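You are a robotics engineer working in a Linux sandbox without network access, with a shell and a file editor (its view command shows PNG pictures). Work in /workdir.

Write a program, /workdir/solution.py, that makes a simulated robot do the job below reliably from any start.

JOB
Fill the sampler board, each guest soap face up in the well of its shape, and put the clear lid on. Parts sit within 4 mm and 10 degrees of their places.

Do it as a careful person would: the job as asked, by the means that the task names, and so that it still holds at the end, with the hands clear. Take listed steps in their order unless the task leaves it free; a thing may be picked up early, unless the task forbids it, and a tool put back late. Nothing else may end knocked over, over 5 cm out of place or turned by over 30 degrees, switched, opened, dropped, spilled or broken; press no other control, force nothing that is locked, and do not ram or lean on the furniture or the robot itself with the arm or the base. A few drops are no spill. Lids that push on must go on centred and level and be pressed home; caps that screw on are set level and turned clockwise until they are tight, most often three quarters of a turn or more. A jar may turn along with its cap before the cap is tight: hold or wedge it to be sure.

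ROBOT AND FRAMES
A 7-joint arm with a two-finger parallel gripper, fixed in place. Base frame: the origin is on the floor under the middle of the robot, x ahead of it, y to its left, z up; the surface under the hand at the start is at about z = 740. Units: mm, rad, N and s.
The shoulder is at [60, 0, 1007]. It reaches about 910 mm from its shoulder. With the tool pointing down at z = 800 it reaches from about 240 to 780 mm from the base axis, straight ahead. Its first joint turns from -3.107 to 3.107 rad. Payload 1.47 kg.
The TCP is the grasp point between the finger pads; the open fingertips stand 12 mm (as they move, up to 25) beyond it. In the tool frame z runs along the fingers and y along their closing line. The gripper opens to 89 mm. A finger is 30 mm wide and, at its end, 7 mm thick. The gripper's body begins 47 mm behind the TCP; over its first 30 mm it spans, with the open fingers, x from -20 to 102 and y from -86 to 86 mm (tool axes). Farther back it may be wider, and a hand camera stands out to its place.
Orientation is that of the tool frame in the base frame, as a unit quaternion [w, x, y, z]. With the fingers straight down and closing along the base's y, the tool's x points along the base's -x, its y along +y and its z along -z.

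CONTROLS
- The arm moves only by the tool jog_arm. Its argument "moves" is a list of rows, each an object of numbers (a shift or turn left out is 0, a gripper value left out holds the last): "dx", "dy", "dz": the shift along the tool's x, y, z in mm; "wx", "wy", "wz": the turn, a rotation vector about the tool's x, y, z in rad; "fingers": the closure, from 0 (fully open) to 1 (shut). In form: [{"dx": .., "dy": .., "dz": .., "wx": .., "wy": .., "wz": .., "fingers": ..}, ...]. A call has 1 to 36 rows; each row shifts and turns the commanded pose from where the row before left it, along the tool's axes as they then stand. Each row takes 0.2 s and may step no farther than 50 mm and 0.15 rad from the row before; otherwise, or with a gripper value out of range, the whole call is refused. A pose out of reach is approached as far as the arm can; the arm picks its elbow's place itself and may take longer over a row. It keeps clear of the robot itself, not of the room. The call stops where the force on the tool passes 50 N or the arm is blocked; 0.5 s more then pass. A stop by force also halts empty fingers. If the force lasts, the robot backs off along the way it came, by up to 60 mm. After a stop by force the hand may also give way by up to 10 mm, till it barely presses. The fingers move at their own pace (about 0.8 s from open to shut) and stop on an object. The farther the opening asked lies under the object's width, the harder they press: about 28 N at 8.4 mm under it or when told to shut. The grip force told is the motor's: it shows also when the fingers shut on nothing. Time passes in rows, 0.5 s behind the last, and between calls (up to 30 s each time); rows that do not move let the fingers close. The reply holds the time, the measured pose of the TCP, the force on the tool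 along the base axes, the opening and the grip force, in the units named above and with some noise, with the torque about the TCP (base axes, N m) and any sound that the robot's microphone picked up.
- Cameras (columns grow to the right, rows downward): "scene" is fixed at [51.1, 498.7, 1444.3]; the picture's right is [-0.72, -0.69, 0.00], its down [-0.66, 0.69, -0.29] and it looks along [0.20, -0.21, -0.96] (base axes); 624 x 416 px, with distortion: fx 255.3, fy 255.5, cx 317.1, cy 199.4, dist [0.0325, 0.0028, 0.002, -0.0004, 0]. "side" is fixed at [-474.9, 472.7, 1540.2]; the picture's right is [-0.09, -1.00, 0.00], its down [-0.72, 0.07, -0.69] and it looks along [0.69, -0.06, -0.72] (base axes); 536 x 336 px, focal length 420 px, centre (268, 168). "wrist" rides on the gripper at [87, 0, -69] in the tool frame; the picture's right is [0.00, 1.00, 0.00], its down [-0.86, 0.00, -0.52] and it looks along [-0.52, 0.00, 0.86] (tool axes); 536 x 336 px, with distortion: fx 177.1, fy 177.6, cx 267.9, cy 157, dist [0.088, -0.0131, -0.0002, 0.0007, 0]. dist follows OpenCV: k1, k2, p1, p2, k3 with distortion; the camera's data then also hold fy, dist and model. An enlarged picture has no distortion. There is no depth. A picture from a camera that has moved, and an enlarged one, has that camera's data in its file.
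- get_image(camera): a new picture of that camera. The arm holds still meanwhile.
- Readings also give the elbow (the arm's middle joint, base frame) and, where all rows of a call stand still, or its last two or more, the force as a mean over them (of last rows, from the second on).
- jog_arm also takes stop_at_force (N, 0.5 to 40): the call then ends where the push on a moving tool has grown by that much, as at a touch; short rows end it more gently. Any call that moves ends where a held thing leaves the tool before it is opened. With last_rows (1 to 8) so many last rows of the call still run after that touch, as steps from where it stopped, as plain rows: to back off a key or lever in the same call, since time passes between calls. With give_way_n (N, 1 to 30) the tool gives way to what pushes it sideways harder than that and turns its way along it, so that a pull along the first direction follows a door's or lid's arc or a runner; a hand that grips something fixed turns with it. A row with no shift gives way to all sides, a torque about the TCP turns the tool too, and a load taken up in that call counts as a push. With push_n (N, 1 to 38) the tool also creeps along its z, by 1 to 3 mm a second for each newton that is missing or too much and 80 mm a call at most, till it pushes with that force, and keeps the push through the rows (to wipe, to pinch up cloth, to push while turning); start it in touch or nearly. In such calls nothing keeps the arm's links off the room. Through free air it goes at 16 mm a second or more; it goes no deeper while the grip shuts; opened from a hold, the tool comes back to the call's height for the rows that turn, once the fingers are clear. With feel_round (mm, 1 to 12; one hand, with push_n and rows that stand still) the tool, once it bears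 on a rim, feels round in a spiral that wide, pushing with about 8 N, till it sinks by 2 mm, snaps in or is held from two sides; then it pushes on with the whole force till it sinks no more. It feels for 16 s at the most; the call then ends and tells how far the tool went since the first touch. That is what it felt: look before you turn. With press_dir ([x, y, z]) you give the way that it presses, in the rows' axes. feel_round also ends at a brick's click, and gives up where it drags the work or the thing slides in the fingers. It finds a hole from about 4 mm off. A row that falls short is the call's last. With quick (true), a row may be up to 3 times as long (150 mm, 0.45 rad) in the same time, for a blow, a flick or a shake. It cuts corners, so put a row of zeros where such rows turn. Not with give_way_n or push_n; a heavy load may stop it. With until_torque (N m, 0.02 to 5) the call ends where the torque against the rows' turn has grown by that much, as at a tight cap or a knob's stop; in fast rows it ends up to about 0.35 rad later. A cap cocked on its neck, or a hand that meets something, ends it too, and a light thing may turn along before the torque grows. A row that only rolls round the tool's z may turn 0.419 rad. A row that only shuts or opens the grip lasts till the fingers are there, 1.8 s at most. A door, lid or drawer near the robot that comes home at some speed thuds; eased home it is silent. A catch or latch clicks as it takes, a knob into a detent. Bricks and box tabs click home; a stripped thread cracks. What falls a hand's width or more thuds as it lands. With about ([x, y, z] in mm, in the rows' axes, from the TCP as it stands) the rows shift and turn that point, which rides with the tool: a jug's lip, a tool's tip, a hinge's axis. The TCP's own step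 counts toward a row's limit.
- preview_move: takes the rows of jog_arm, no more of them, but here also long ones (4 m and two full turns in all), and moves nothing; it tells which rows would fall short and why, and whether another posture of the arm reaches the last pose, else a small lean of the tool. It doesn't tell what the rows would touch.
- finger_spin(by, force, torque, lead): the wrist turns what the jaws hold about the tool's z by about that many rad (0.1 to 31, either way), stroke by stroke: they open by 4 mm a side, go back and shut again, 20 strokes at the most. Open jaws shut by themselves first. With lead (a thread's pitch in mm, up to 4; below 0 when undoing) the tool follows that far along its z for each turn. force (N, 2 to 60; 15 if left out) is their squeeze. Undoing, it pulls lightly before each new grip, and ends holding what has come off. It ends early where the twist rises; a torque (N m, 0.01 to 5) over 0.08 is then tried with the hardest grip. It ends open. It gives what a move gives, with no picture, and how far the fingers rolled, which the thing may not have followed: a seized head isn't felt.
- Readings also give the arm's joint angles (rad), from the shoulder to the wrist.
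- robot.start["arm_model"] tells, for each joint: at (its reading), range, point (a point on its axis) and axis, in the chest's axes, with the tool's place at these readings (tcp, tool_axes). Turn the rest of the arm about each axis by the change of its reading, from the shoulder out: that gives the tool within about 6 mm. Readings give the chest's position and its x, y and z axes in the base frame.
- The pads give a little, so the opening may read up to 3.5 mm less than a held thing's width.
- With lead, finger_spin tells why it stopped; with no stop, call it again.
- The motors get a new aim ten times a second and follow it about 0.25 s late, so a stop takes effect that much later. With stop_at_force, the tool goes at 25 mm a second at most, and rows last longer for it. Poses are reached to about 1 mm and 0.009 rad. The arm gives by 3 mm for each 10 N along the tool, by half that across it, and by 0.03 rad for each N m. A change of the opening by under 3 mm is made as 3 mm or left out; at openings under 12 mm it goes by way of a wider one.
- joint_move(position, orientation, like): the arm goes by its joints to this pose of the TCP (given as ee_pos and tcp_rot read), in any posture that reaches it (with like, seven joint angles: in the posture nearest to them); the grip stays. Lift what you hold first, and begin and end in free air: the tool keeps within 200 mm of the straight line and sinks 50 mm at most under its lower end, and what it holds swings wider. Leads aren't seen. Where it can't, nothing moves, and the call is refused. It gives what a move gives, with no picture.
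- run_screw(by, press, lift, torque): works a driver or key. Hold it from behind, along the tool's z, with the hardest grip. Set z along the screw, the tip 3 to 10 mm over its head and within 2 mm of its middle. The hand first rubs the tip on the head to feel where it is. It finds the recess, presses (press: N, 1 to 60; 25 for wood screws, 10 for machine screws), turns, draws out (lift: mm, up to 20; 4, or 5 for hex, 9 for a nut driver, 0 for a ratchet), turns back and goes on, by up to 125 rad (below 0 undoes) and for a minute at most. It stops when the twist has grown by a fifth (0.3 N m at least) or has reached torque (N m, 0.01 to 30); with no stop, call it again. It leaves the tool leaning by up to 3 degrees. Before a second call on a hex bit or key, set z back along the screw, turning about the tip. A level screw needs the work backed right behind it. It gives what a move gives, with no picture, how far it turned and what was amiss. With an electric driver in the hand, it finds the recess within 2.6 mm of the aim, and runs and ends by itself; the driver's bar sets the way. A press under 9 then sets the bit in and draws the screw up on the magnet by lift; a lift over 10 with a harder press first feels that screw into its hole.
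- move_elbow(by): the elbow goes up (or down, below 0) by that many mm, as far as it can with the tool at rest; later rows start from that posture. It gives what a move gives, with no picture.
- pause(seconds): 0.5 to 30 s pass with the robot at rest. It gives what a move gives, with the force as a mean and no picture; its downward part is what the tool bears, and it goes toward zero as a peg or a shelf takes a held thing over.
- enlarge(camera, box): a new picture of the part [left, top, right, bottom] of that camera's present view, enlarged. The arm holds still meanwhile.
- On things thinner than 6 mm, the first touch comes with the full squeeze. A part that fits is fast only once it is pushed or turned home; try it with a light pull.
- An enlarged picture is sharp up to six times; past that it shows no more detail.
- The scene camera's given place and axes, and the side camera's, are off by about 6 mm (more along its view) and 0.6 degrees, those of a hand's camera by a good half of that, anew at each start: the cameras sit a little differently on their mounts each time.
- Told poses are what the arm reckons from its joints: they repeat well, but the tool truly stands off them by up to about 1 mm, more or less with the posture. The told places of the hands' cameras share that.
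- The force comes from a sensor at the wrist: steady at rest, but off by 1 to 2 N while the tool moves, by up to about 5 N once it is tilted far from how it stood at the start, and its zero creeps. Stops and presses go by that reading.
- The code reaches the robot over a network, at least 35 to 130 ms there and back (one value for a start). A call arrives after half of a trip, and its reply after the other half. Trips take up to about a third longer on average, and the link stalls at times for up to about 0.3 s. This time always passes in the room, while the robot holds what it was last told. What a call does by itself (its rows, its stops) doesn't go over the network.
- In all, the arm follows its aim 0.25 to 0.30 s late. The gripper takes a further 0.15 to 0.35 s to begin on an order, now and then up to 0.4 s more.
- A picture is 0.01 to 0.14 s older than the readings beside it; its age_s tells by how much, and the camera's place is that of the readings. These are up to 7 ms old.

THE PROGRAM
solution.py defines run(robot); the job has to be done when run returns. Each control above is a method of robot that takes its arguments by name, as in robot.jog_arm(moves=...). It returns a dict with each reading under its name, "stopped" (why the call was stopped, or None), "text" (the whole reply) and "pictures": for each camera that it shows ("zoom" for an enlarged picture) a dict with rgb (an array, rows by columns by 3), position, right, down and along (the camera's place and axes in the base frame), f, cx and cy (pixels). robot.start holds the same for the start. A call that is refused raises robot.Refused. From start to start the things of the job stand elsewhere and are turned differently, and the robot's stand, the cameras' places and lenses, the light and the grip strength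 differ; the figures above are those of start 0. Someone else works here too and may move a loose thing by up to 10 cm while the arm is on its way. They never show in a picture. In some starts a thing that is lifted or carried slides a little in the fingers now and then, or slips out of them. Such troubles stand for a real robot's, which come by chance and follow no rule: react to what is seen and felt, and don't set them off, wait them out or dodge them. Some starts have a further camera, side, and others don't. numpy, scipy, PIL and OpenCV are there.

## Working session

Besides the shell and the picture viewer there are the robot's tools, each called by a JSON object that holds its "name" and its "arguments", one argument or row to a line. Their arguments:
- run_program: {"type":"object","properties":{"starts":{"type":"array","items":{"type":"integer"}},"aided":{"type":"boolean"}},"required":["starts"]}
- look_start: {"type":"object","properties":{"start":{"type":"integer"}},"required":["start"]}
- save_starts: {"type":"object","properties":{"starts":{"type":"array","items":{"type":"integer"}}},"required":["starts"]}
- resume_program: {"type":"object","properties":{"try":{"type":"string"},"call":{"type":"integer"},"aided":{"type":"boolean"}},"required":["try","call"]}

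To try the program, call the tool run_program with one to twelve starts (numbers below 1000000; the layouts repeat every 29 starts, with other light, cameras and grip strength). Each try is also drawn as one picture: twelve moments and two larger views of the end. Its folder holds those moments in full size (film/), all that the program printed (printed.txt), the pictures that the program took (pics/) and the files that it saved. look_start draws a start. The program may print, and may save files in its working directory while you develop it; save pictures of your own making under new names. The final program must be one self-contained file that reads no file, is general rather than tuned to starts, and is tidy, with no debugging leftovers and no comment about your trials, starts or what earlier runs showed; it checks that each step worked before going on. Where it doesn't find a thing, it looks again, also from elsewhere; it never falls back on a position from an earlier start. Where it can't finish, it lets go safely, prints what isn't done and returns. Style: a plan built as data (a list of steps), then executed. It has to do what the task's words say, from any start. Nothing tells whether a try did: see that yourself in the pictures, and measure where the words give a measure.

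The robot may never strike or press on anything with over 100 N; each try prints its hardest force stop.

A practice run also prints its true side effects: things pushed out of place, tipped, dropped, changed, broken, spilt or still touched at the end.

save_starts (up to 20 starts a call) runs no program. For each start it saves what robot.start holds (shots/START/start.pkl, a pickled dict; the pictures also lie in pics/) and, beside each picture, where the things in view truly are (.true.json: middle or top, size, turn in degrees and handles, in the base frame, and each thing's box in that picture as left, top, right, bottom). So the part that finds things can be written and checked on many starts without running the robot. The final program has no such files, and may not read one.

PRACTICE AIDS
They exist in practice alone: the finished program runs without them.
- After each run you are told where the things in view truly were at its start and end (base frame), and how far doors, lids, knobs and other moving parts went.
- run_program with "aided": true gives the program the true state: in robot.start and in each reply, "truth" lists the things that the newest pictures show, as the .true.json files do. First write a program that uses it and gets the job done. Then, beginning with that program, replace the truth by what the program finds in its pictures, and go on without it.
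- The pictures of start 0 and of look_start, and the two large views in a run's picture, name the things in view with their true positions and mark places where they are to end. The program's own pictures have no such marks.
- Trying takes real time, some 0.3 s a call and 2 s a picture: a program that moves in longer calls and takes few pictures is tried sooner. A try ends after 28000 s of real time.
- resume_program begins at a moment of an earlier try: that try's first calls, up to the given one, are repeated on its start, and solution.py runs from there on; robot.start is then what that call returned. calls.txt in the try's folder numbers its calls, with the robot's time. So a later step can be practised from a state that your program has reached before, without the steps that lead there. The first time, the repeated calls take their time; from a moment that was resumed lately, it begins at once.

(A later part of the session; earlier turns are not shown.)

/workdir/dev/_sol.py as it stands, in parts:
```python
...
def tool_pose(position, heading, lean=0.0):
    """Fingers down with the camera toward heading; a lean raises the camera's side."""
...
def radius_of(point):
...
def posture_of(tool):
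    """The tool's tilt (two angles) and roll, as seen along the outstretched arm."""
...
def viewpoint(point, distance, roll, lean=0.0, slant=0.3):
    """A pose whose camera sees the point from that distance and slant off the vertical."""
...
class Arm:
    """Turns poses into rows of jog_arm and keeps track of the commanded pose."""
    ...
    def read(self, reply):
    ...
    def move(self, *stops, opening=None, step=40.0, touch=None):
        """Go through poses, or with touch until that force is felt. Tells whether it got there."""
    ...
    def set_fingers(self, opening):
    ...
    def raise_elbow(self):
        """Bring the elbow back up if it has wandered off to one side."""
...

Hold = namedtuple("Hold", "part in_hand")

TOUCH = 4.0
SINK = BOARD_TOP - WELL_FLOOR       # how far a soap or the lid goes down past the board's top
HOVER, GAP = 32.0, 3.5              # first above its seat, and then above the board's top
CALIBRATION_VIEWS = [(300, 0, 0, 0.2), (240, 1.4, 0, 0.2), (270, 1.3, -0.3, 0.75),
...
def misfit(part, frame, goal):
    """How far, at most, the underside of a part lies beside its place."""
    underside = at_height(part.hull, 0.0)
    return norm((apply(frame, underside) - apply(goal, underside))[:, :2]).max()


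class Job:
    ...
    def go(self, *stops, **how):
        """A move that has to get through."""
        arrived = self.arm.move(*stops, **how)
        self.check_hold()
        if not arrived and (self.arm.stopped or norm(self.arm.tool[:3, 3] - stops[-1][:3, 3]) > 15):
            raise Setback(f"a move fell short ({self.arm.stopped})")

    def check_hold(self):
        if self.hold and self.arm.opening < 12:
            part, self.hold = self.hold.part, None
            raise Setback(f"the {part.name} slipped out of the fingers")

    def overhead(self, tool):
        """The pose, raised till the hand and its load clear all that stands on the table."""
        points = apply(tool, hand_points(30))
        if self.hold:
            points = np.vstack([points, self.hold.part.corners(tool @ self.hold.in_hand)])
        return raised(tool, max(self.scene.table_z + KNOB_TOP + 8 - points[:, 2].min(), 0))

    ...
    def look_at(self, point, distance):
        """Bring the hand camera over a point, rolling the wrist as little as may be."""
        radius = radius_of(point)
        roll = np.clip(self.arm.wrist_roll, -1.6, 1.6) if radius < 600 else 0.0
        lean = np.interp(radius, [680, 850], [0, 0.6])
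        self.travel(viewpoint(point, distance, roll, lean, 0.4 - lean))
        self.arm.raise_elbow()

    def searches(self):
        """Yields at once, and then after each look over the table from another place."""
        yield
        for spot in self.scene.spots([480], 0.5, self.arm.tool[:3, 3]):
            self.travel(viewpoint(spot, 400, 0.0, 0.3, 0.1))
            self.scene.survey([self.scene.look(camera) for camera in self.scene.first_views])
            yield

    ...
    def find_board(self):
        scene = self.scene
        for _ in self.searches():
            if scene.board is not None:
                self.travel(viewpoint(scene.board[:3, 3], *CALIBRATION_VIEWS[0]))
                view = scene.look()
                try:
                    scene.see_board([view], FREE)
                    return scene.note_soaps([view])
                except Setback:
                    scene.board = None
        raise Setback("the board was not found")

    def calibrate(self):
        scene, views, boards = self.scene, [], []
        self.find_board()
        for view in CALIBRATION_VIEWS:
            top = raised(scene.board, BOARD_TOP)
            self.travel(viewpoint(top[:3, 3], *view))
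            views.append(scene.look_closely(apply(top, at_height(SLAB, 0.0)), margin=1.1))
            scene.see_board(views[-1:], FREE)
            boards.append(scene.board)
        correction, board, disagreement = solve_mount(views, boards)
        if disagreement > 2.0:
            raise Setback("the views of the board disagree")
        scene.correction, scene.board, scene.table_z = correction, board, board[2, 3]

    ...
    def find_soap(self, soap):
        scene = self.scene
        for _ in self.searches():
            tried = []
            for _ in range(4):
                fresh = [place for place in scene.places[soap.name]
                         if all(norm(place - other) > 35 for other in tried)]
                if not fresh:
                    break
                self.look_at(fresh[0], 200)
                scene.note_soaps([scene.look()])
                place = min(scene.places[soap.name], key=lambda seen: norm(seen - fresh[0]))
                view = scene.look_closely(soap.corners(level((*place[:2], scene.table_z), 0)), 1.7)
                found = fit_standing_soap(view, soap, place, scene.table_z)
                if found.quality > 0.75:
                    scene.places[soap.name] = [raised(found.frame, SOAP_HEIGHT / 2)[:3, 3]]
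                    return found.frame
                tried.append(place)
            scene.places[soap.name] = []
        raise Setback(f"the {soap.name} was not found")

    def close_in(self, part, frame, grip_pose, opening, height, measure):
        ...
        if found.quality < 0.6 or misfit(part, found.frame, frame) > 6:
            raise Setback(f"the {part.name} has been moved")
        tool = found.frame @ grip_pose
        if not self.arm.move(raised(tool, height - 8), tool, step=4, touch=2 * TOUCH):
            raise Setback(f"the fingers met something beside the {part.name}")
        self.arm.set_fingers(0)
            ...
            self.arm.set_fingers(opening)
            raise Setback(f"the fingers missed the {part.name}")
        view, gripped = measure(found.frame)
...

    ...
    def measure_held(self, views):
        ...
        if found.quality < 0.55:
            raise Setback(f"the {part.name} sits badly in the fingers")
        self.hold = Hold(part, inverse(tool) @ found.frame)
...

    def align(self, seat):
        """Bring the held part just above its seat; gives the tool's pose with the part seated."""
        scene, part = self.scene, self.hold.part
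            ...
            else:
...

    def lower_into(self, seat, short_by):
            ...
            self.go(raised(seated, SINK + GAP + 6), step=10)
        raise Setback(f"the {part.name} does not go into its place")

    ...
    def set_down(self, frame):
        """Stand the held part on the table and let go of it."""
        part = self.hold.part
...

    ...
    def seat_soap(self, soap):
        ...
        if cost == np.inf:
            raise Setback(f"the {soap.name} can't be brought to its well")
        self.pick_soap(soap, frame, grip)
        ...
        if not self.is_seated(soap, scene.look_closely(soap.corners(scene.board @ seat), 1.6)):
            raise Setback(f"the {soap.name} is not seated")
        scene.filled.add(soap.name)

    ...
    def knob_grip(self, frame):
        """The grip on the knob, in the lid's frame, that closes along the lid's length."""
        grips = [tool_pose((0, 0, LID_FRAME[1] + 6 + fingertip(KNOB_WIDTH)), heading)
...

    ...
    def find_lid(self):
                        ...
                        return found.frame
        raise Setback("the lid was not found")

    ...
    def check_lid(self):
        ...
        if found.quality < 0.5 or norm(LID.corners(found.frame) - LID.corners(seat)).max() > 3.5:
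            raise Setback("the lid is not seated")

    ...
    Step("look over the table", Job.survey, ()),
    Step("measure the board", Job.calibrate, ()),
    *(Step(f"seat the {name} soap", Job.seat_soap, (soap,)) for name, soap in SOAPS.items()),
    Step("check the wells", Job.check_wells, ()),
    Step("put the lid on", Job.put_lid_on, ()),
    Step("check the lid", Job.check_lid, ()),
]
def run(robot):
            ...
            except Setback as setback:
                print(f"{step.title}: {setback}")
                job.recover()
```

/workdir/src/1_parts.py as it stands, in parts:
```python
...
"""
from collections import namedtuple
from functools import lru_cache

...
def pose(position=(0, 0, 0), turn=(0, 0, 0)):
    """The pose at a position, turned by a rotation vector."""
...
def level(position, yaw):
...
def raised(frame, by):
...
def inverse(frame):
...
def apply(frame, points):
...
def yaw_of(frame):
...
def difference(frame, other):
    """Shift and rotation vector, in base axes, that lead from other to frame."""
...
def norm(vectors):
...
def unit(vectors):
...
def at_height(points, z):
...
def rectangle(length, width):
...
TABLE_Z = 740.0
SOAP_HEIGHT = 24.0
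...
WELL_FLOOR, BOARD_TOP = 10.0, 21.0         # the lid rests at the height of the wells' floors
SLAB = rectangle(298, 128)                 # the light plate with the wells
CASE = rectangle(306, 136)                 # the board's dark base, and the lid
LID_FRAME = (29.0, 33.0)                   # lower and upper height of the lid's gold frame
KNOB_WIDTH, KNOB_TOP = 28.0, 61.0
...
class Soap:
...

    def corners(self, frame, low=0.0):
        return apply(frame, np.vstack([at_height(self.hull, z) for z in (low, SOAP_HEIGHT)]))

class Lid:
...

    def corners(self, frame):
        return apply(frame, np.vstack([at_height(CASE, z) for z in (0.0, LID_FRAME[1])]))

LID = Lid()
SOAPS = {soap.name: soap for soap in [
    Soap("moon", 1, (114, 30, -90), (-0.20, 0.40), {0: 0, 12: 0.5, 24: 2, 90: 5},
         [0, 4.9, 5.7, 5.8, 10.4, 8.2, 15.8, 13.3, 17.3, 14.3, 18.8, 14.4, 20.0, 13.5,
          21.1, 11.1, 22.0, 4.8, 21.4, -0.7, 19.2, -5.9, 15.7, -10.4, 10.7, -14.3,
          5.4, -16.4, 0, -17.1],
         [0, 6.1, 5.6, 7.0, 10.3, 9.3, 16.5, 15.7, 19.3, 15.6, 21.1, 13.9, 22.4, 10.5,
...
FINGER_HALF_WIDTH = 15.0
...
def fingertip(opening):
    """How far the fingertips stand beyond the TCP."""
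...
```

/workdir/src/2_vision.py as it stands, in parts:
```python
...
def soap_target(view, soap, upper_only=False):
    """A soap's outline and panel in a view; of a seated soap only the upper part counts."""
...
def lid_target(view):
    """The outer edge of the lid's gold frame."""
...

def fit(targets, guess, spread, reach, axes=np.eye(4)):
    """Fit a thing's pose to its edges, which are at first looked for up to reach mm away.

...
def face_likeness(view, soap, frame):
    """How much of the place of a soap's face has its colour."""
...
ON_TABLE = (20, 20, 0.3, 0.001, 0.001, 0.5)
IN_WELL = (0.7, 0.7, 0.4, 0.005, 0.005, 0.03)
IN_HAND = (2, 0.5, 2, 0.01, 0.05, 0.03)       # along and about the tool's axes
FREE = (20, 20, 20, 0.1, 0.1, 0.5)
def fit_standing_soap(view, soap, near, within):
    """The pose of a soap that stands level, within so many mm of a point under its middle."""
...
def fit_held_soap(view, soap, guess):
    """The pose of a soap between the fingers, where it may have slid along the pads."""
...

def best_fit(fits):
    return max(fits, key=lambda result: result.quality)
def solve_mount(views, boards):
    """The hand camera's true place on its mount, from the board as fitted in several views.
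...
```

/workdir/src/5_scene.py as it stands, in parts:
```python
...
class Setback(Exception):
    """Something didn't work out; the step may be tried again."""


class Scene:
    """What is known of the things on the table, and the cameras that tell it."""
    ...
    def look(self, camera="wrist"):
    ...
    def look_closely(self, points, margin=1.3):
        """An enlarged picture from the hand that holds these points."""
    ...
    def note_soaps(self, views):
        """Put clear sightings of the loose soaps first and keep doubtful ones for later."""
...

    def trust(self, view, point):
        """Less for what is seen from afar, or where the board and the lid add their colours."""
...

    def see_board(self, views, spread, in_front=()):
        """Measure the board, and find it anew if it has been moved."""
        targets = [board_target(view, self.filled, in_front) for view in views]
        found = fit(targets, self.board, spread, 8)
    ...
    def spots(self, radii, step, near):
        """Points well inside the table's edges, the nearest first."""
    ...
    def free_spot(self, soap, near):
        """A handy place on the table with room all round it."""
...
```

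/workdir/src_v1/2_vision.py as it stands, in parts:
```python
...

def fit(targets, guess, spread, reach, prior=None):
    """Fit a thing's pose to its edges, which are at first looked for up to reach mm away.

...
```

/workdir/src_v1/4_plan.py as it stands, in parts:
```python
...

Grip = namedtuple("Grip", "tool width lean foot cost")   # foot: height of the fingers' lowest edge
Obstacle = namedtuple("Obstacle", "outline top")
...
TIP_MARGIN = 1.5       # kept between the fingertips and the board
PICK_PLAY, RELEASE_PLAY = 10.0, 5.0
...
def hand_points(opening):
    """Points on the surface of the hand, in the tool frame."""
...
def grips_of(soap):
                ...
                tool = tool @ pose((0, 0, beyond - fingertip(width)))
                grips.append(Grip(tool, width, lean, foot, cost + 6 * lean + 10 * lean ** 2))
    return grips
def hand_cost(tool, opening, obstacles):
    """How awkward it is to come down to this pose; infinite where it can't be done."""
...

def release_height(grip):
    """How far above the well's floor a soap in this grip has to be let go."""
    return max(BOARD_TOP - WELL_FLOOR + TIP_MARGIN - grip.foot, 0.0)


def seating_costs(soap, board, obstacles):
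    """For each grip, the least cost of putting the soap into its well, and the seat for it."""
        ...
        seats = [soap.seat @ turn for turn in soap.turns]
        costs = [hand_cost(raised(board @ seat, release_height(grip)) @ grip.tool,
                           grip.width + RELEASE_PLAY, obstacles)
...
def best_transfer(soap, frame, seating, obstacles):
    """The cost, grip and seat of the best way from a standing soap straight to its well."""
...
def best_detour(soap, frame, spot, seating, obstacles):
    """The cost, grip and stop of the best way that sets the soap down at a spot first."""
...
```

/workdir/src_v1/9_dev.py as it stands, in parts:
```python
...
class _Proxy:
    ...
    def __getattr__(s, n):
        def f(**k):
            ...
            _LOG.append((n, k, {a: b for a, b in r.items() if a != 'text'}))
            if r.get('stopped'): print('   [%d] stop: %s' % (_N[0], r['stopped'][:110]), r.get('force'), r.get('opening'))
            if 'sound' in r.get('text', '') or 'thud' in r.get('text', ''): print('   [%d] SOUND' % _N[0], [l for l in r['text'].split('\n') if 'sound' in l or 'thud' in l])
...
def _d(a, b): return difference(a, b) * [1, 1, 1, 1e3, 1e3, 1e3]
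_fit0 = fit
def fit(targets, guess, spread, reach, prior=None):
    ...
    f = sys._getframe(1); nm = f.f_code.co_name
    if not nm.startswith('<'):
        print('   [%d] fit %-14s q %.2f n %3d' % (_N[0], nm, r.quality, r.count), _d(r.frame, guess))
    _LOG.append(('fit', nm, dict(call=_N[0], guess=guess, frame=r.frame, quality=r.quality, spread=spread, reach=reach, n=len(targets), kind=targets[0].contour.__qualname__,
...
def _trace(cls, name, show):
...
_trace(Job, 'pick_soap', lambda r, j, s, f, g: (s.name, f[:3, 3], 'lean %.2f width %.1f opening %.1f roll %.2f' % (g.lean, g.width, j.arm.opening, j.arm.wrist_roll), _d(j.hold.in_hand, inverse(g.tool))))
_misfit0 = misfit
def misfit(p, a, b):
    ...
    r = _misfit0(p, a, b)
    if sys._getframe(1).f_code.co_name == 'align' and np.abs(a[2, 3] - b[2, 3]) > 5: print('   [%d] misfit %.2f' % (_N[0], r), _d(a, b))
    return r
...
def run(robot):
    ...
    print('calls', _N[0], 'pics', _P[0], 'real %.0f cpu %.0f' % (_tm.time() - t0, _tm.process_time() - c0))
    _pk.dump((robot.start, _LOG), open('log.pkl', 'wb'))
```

```bash
cd /workdir && python3 - <<'E'
p='src/4_plan.py'; s=open(p).read()
s=s.replace('''Grip = namedtuple("Grip", "tool width lean foot cost")   # foot: height of the fingers' lowest edge''','''Grip = namedtuple("Grip", "tool width lean cost")''')
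s=s.replace('''                grips.append(Grip(tool, width, lean, foot, cost + 6 * lean + 10 * lean ** 2))''','''                grips.append(Grip(tool, width, lean, cost + 6 * lean + 10 * lean ** 2))''')
s=s.replace('''def release_height(grip):
    """How far above the well's floor a soap in this grip has to be let go."""
    return max(BOARD_TOP - WELL_FLOOR + TIP_MARGIN - grip.foot, 0.0)
''','''def foot_of(tool, opening):
    """The height of the fingers' lowest corner."""
    return apply(tool, at_height(rectangle(2 * FINGER_HALF_WIDTH, opening + 14),
                                 fingertip(opening)))[:, 2].min()


def release_height(tool, width):
    """How far above the well's floor a soap has to be let go; tool is in the soap's frame."""
    return max(SINK + TIP_MARGIN - foot_of(tool, width), 0.0)
''')
s=s.replace("raised(board @ seat, release_height(grip))","raised(board @ seat, release_height(grip.tool, grip.width))")
open(p,'w').write(s)
p='src/1_parts.py'; s=open(p).read()
s=s.replace('''SLAB = rect''','''SINK = BOARD_TOP - WELL_FLOOR
SLAB = rect''')
s=s.replace("from collections import namedtuple","from collections import Counter, namedtuple")
open(p,'w').write(s)
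p='src/5_scene.py'; s=open(p).read()
s=s.replace('''    """Something didn't work out; the step may be tried again."""
''','''    """Something didn't work out; undoes names the parts that turned out not to be in place."""

    def __init__(self, reason, undoes=()):
        super().__init__(reason)
        self.undoes = undoes
''')
open(p,'w').write(s)
E
cat > src/6_job.py <<'E'


# ---------------------------------------------------------------- the job

Hold = namedtuple("Hold", "part in_hand")

TOUCH = 4.0
GAP = 3.5                           # above the board's top, for the last look
CALIBRATION_VIEWS = [(300, 0, 0, 0.2), (240, 1.4, 0, 0.2), (270, 1.3, -0.3, 0.75),
                     (240, -1.3, 0.4, 0), (240, -1.7, 0, 0.2)]   # distance, roll, lean, slant


def misfit(part, frame, goal):
    """How far, at most, the underside of a part lies beside its place."""
    underside = at_height(part.hull, 0.0)
    return norm((apply(frame, underside) - apply(goal, underside))[:, :2]).max()


class Job:
    def __init__(self, robot):
        self.arm = Arm(robot)
        self.scene = Scene(robot, self.arm)
        self.hold = None

    # ---- moving

    def go(self, *stops, **how):
        """A move that has to get through."""
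        arrived = self.arm.move(*stops, **how)
        self.check_hold()
        if not arrived and (self.arm.stopped or norm(self.arm.tool[:3, 3] - stops[-1][:3, 3]) > 15):
            raise Setback(f"a move fell short ({self.arm.stopped})")

    def check_hold(self):
        if self.hold and (self.arm.opening < 12 or self.arm.stopped and self.settled_opening() < 12):
            part, frame = self.hold.part, self.arm.tool @ self.hold.in_hand
            self.hold = None
            self.scene.note_place(part, frame)
            raise Setback(f"the {part.name} slipped out of the fingers")

    def settled_opening(self):
        self.arm.set_fingers(0)
        return self.arm.opening

    def overhead(self, tool):
        """The pose, raised till the hand and its load clear all that stands on the table."""
        points = apply(tool, hand_points(30))
        if self.hold:
            points = np.vstack([points, self.hold.part.corners(tool @ self.hold.in_hand)])
        return raised(tool, max(self.scene.table_z + KNOB_TOP + 8 - points[:, 2].min(), 0))

    def travel(self, target, opening=None):
        self.go(self.overhead(self.arm.aim), self.overhead(target), target, opening=opening)

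    def look_at(self, point, distance):
        """Bring the hand camera over a point, rolling the wrist as little as may be."""
        radius = radius_of(point)
        roll = np.clip(self.arm.wrist_roll, -1.6, 1.6) if radius < 600 else 0.0
        lean = np.interp(radius, [680, 850], [0, 0.6])
        self.travel(viewpoint(point, distance, roll, lean, 0.4 - lean))
        self.arm.raise_elbow()

    def searches(self):
        """Yields at once, and then after each look over the table from another place."""
        yield
        for spot in self.scene.spots([480], 0.5, self.arm.tool[:3, 3]):
            self.travel(viewpoint(spot, 400, 0.0, 0.3, 0.1))
            self.scene.survey([self.scene.look(camera) for camera in self.scene.first_views])
            yield

    # ---- the board

    def survey(self):
        self.scene.survey(list(self.scene.first_views.values()))

    def find_board(self):
        scene = self.scene
        for _ in self.searches():
            if scene.board is not None:
                self.travel(viewpoint(scene.board[:3, 3], *CALIBRATION_VIEWS[0]))
                view = scene.look()
                try:
                    scene.see_board([view], FREE)
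                    return scene.note_soaps([view])
                except Setback:
                    scene.board = None
        raise Setback("the board was not found")

    def calibrate(self):
        scene, views, boards = self.scene, [], []
        self.find_board()
        for view in CALIBRATION_VIEWS:
            top = raised(scene.board, BOARD_TOP)
            self.travel(viewpoint(top[:3, 3], *view))
            views.append(scene.look_closely(apply(top, at_height(SLAB, 0.0)), margin=1.1))
            scene.see_board(views[-1:], FREE)
            boards.append(scene.board)
        correction, board, disagreement = solve_mount(views, boards)
        if disagreement > 2.0:
            raise Setback("the views of the board disagree")
        scene.correction, scene.board, scene.table_z = correction, board, board[2, 3]

    # ---- taking and placing

    def close_in(self, part, frame, grip, opening, top, measure):
        """Come down on a part, looking once more from just above its top, and grip it."""
        height = top + 10 - foot_of(grip, opening)
        self.travel(raised(frame @ grip, height), opening)
        found = measure(frame)[1]
        if found.quality < 0.6 or misfit(part, found.frame, frame) > 6:
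            raise Setback(f"the {part.name} has been moved")
        tool = found.frame @ grip
        if not self.arm.move(raised(tool, height - 6), tool, step=4, touch=2 * TOUCH):
            raise Setback(f"the fingers met something beside the {part.name}")
        self.arm.set_fingers(0)
        if not 20 < self.arm.opening < opening - 3:
            self.arm.set_fingers(opening)
            raise Setback(f"the fingers missed the {part.name}")
        view, gripped = measure(found.frame)
        frame = gripped.frame if gripped.quality > 0.6 else found.frame
        self.hold = Hold(part, inverse(view.tool) @ frame)

    def measure_held(self, beside=np.zeros((0, 3))):
        """Where the part in the hand is now, as it may have slid, and the views that tell it."""
        scene, (part, in_hand) = self.scene, self.hold
        frame = self.arm.tool @ in_hand
        if part is LID:
            halves = [rectangle(150, 136) + (x, 0) for x in (-78, 78)]
            views = [scene.look_closely(apply(frame, at_height(half, 20.0)), 1.0) for half in halves]
            found = fit_held_lid(views, views[0].tool @ in_hand)
        else:
            views = [scene.look_closely(np.vstack([part.corners(frame), beside]), 1.5)]
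            found = fit_held_soap(views[0], part, views[0].tool @ in_hand)
        if found.quality < 0.6:
            raise Setback(f"the {part.name} sits badly in the fingers")
        self.hold = Hold(part, inverse(views[0].tool) @ found.frame)
        return found.frame, views

    def short_by(self):
        """How far above its seat the held part has to be let go, to keep the fingers clear."""
        return release_height(inverse(self.hold.in_hand), self.arm.opening)

    def hover_over(self, seat):
        """Carry the held part over its seat, and see there how both of them stand."""
        scene, part = self.scene, self.hold.part
        for _ in range(4):
            before = scene.board
            self.travel(self.overhead(before @ seat @ inverse(self.hold.in_hand)))
            frame, views = self.measure_held(part.corners(before @ seat, SINK))
            scene.see_board([scene.look()] + views, (3, 3, 0.4, 0.002, 0.002, 0.02), (part, frame))
            goal = scene.board @ seat
            tool = raised(goal, self.short_by()) @ inverse(self.hold.in_hand)
            if self.short_by() > SINK - 1.5 or hand_cost(
                    tool, self.arm.opening + RELEASE_PLAY, scene.obstacles(but=part)) == np.inf:
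                raise Setback(f"the {part.name} needs another grip")
            if misfit(part, frame, goal) < 8:
                return frame
        raise Setback(f"the {part.name} does not come over its place")

    def align(self, seat, frame):
        """Bring the held part just above its seat; gives the tool's pose with the part seated."""
        scene, part = self.scene, self.hold.part
        for _ in range(4):
            goal = raised(scene.board @ seat, SINK + GAP)
            tool = goal @ inverse(frame) @ self.arm.aim
            self.go(raised(tool, max(frame[2, 3] - goal[2, 3] - 10, 0)), tool, step=5, touch=TOUCH)
            frame, views = self.measure_held()
            scene.see_board(views, (0.4, 0.4, 0.3, 0.001, 0.001, 0.003), (part, frame))
            goal = scene.board @ seat
            if misfit(part, frame, goal) < 1.0 and norm(difference(frame, goal)[3:5]) < 0.03:
                break
        return goal @ inverse(frame) @ self.arm.aim

    def lower_into(self, seat):
        """Set the held part into its seat and let go of it."""
        part = self.hold.part
        for aside in (0, 0, 0.9, -0.9):
            seated = self.align(seat, self.hover_over(seat))
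            seated = pose(aside * unit(seated[:3, 0] * [1, 1, 0])) @ seated
            short_by = self.short_by()
            self.arm.move(raised(seated, SINK + GAP - 1), raised(seated, short_by or -1.5),
                          step=1.5, touch=TOUCH)
            self.check_hold()
            if self.arm.tool[2, 3] - seated[2, 3] < min(short_by + 3, SINK - 1):
                return self.let_go()
            self.go(raised(self.arm.aim, 15), step=10)
        raise Setback(f"the {part.name} does not go into its place")

    def let_go(self):
        self.scene.note_place(self.hold.part, self.arm.tool @ self.hold.in_hand)
        self.hold = None
        self.arm.set_fingers(self.arm.opening + 2 + RELEASE_PLAY)
        self.go(raised(self.arm.aim, 20), self.overhead(raised(self.arm.aim, 20)), step=15)

    def set_down(self, frame):
        """Stand the held part on the table and let go of it."""
        self.travel(self.overhead(frame @ inverse(self.hold.in_hand)))
        with suppress(Setback):
            self.measure_held()
        tool = frame @ inverse(self.hold.in_hand)
        self.arm.move(raised(tool, 55), raised(tool, 12), step=5, touch=TOUCH)
        if not self.arm.stopped:
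            self.arm.move(raised(tool, -6), step=1.5, touch=TOUCH)
        self.check_hold()
        self.let_go()

    # ---- the soaps

    def find_soap(self, soap):
        scene = self.scene
        for _ in self.searches():
            tried = []
            for _ in range(4):
                fresh = [place for place in scene.places[soap.name]
                         if all(norm(place - other) > 35 for other in tried)]
                if not fresh:
                    break
                self.look_at(fresh[0], 200)
                scene.note_soaps([scene.look()])
                place = min(scene.places[soap.name], key=lambda seen: norm(seen - fresh[0]))
                near = np.r_[place[:2], scene.table_z]
                view = scene.look_closely(soap.corners(level(near, 0)), 1.9)
                found = fit_standing_soap(view, soap, near, 15)
                if found.quality > 0.75 and face_likeness(view, soap, found.frame) > 0.4:
                    scene.note_place(soap, found.frame)
                    return found.frame
                tried.append(place)
            scene.places[soap.name] = []
        raise Setback(f"the {soap.name} was not found")

    def pick_soap(self, soap, frame, grip):
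        def measure(guess):
            view = self.scene.look_closely(soap.corners(guess))
            found = fit([soap_target(view, soap)], guess, ON_TABLE, 1.5)
            if found.quality < 0.85:
                again = fit_standing_soap(view, soap, guess[:3, 3], 6)
                turn = min(soap.turns, key=lambda turn: misfit(soap, again.frame @ turn, guess))
                found = best_fit([found, again._replace(frame=again.frame @ turn)])
            return view, found

        self.close_in(soap, frame, grip.tool, grip.width + PICK_PLAY, SOAP_HEIGHT, measure)

    def is_seated(self, soap, view):
        seat = self.scene.board @ soap.seat
        found = fit([soap_target(view, soap, upper_only=True)], seat, IN_WELL, 1.5)
        return (found.quality > 0.65 and norm(found.frame[:3, 3] - seat[:3, 3]) < 2.5
                and face_likeness(view, soap, found.frame) > 0.2)

    def seat_soap(self, soap):
        scene = self.scene
        for may_detour in (True, False):
            frame = self.find_soap(soap)
            obstacles = scene.obstacles(but=soap)
            seating = seating_costs(soap, scene.board, obstacles)
            cost, grip, seat = best_transfer(soap, frame, seating, obstacles)
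            if cost < 4 or not may_detour:
                break
            spot = scene.free_spot(soap, frame[:3, 3])
            detour_cost, detour_grip, stop = best_detour(soap, frame, spot, seating, obstacles)
            if not detour_cost + 2.5 < cost:
                break
            self.pick_soap(soap, frame, detour_grip)
            self.set_down(stop)
        if cost == np.inf:
            raise Setback(f"the {soap.name} can't be brought to its well")
        self.pick_soap(soap, frame, grip)
        self.lower_into(seat)
        if not self.is_seated(soap, scene.look_closely(soap.corners(scene.board @ seat), 1.6)):
            raise Setback(f"the {soap.name} is not seated")
        scene.filled.add(soap.name)

    def check_wells(self):
        scene = self.scene
        self.look_at(scene.board[:3, 3], 260)
        scene.see_board([scene.look()], ON_TABLE)
        view = scene.look_closely(LID.corners(scene.board), 1.1)
        scene.see_board([view], ON_TABLE)
        missing = [name for name, soap in SOAPS.items() if not self.is_seated(soap, view)]
        for name in missing:
            scene.filled.discard(name)
            scene.note_place(SOAPS[name], scene.board @ SOAPS[name].seat)
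        if missing:
            raise Setback("not seated: " + ", ".join(missing), undoes=missing)

    # ---- the lid

    def knob_grip(self, frame):
        """The grip on the knob, in the lid's frame, that closes along the lid's length."""
        grips = [tool_pose((0, 0, LID_FRAME[1] + 6 + fingertip(KNOB_WIDTH)), heading)
                 for heading in (np.pi / 2, -np.pi / 2)]
        return min(grips, key=lambda grip: abs(posture_of(frame @ grip)[2]))

    def find_lid(self):
        scene = self.scene
        for _ in self.searches():
            if scene.lid is not None:
                self.look_at(scene.lid[:3, 3], 320)
                view = scene.look()
                rough, scene.lid = find_lid(view, scene.lid[:3, 3], 150, scene.board)[1], None
                if rough is not None:
                    rough = raised(rough, scene.table_z - TABLE_Z)
                    view = scene.look_closely(LID.corners(rough), 1.15)
                    found = fit([lid_target(view)], rough, ON_TABLE, 12)
                    if found.quality > 0.5:
                        scene.lid = found.frame
                        return found.frame
        raise Setback("the lid was not found")

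    def put_lid_on(self):
        def measure(guess):
            view = scene.look()
            return view, fit([lid_target(view)], guess, ON_TABLE, 5)

        scene = self.scene
        frame = self.find_lid()
        grip = self.knob_grip(frame)
        self.close_in(LID, frame, grip, KNOB_WIDTH + 16, KNOB_TOP, measure)
        self.lower_into(min((LID.seat @ turn for turn in LID.turns),
                            key=lambda seat: abs(posture_of(scene.board @ seat @ grip)[2])))

    def check_lid(self):
        scene = self.scene
        self.look_at(scene.board[:3, 3], 280)
        view = scene.look_closely(LID.corners(scene.board), 1.2)
        seat = scene.board @ LID.seat
        found = fit([lid_target(view)], seat, FREE, 6)
        if found.quality < 0.5 or norm(LID.corners(found.frame) - LID.corners(seat)).max() > 3.5:
            raise Setback("the lid is not seated", undoes=["lid"])

    def get_clear(self):
        """Bring the hand up from among the things, and put down what it still holds."""
        self.go(self.overhead(self.arm.aim), step=20)
        if self.hold and self.hold.part is not LID:
            spot = self.scene.free_spot(self.hold.part, self.arm.tool[:3, 3])
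            self.set_down(level(spot, yaw_of(self.arm.tool @ self.hold.in_hand)))


# ---------------------------------------------------------------- the plan

Step = namedtuple("Step", "name title action arguments after")

PLAN = [
    Step("survey", "look over the table", Job.survey, (), []),
    Step("board", "measure the board", Job.calibrate, (), ["survey"]),
    *(Step(name, f"seat the {name} soap", Job.seat_soap, (soap,), ["board"])
      for name, soap in SOAPS.items()),
    Step("wells", "check the wells", Job.check_wells, (), list(SOAPS)),
    Step("lid", "put the lid on", Job.put_lid_on, (), ["wells"]),
    Step("closed", "check the lid", Job.check_lid, (), ["lid"]),
]
TRIES = 2


def run(robot):
    job, done, failures = Job(robot), set(), Counter()
    while True:
        due = [step for step in PLAN if step.name not in done and done.issuperset(step.after)
               and failures[step.name] < TRIES]
        if not due:
            break
        step = min(due, key=lambda step: failures[step.name] // 3)
        try:
            step.action(job, *step.arguments)
            done.add(step.name)
            print("done:", step.title)
        except (Setback, robot.Refused) as setback:
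            print(f"{step.title}: {setback}")
            failures[step.name] += 1
            done.difference_update(getattr(setback, "undoes", ()))
            with suppress(Setback, robot.Refused):
                job.get_clear()
    for step in PLAN:
        if step.name not in done:
            print("NOT DONE:", step.title)
E
python3 - <<'E'
p='/workdir/src/1_parts.py'; s=open(p).read()
s=s.replace("from functools","from contextlib import suppress\nfrom functools")
s=s.replace('''    def corners(self, frame):
        return apply(frame, np.vstack([at_height(CASE, z) for z in (0.0, LID_FRAME[1])]))''','''    def corners(self, frame, low=0.0):
        return apply(frame, np.vstack([at_height(CASE, z) for z in (low, LID_FRAME[1])]))''')
open(p,'w').write(s)
p='/workdir/src/5_scene.py'; s=open(p).read()
s=s.replace('''    def trust(self, view, point):''','''    def note_place(self, part, frame):
        if part is LID:
            self.lid = level((*frame[:2, 3], self.table_z), yaw_of(frame))
        else:
            middle = apply(frame, (0, 0, SOAP_HEIGHT / 2))
            self.places[part.name] = [np.r_[middle[:2], self.table_z + SOAP_HEIGHT / 2]]

    def trust(self, view, point):''')
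s=s.replace('''    def see_board(self, views, spread, in_front=()):
        """Measure the board, and find it anew if it has been moved."""
''','''    def see_board(self, views, spread, held=None):
        """Measure the board, and find it anew if it has been moved; held is a part and its pose."""
        in_front = [held[0].corners(held[1])] if held and held[0] is not LID else []
''')
open(p,'w').write(s)
p='/workdir/src/2_vision.py'; s=open(p).read()
s=s.replace('''def best_fit(fits):''','''def fit_held_lid(views, guess):
    """The pose of the lid, held by its knob, where it may have slid or swung."""
    targets, tool = [lid_target(view) for view in views], views[0].tool
    found = fit(targets, guess, IN_HAND, 3, tool)
    if found.quality > 0.85:
        return found
    knob = pose(apply(guess, (0, 0, KNOB_TOP - 8)))
    swings = [knob @ pose(turn=tool[:3, :3] @ (0, tilt, yaw)) @ inverse(knob)
              for tilt in (-0.3, -0.15, 0, 0.15, 0.3) for yaw in (-0.15, 0, 0.15)]
    loose = (6, 0.7, 6, 0.02, 0.2, 0.2)
    return best_fit([found] + [fit(targets, swing @ guess, loose, 12, tool) for swing in swings])


def best_fit(fits):''')
open(p,'w').write(s)
p='/workdir/src/9_dev.py'; s=open(p).read()
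s=s.replace("def fit(targets, guess, spread, reach, prior=None):\n    r = _fit0(targets, guess, spread, reach, prior)","def fit(targets, guess, spread, reach, axes=np.eye(4)):\n    r = _fit0(targets, guess, spread, reach, axes)")
s=s.replace("    if not nm.startswith('<'):\n","    if not nm.startswith('<') and not nm.startswith('fit_'):\n")
s=s.replace("r['stopped'][:110]","r['stopped'][:90]")
s=s.replace("_misfit0 = misfit","""_trace(None, 'fit_held_soap', lambda r, v, s, g: 'q %.2f n %d %s' % (r.quality, r.count, _d(inverse(v.tool) @ r.frame, inverse(v.tool) @ g)))
_trace(None, 'fit_held_lid', lambda r, v, g: 'q %.2f n %d %s' % (r.quality, r.count, _d(inverse(v[0].tool) @ r.frame, inverse(v[0].tool) @ g)))
_trace(None, 'fit_standing_soap', lambda r, v, s, n, w: '%s q %.2f n %d face %.2f %s' % (s.name, r.quality, r.count, face_likeness(v, s, r.frame), r.frame[:3, 3] - n))
_misfit0 = misfit""")
s=s.replace("== 'align' and np.abs(a[2, 3] - b[2, 3]) > 5:","in ('align', 'hover_over'):")
s=s.replace("    _pk.dump((robot.start, _LOG), open('log.pkl', 'wb'))","    _pk.dump((robot.start, _LOG), open('log.pkl', 'wb'))")
open(p,'w').write(s)
E
./build.sh && cd dev && python3 -c "import S" && du -sh ../runs/* && df -h /workdir
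```

```text
1556 solution.py
900K	../runs/002_start1
16M	../runs/004_start0
11M	../runs/005_start13
54M	../runs/006_start13
41M	../runs/007_start14
145M	../runs/008_start13
Filesystem      Size  Used Avail Use% Mounted on
/dev/vda        252G  1.8G   80G   3% /
```

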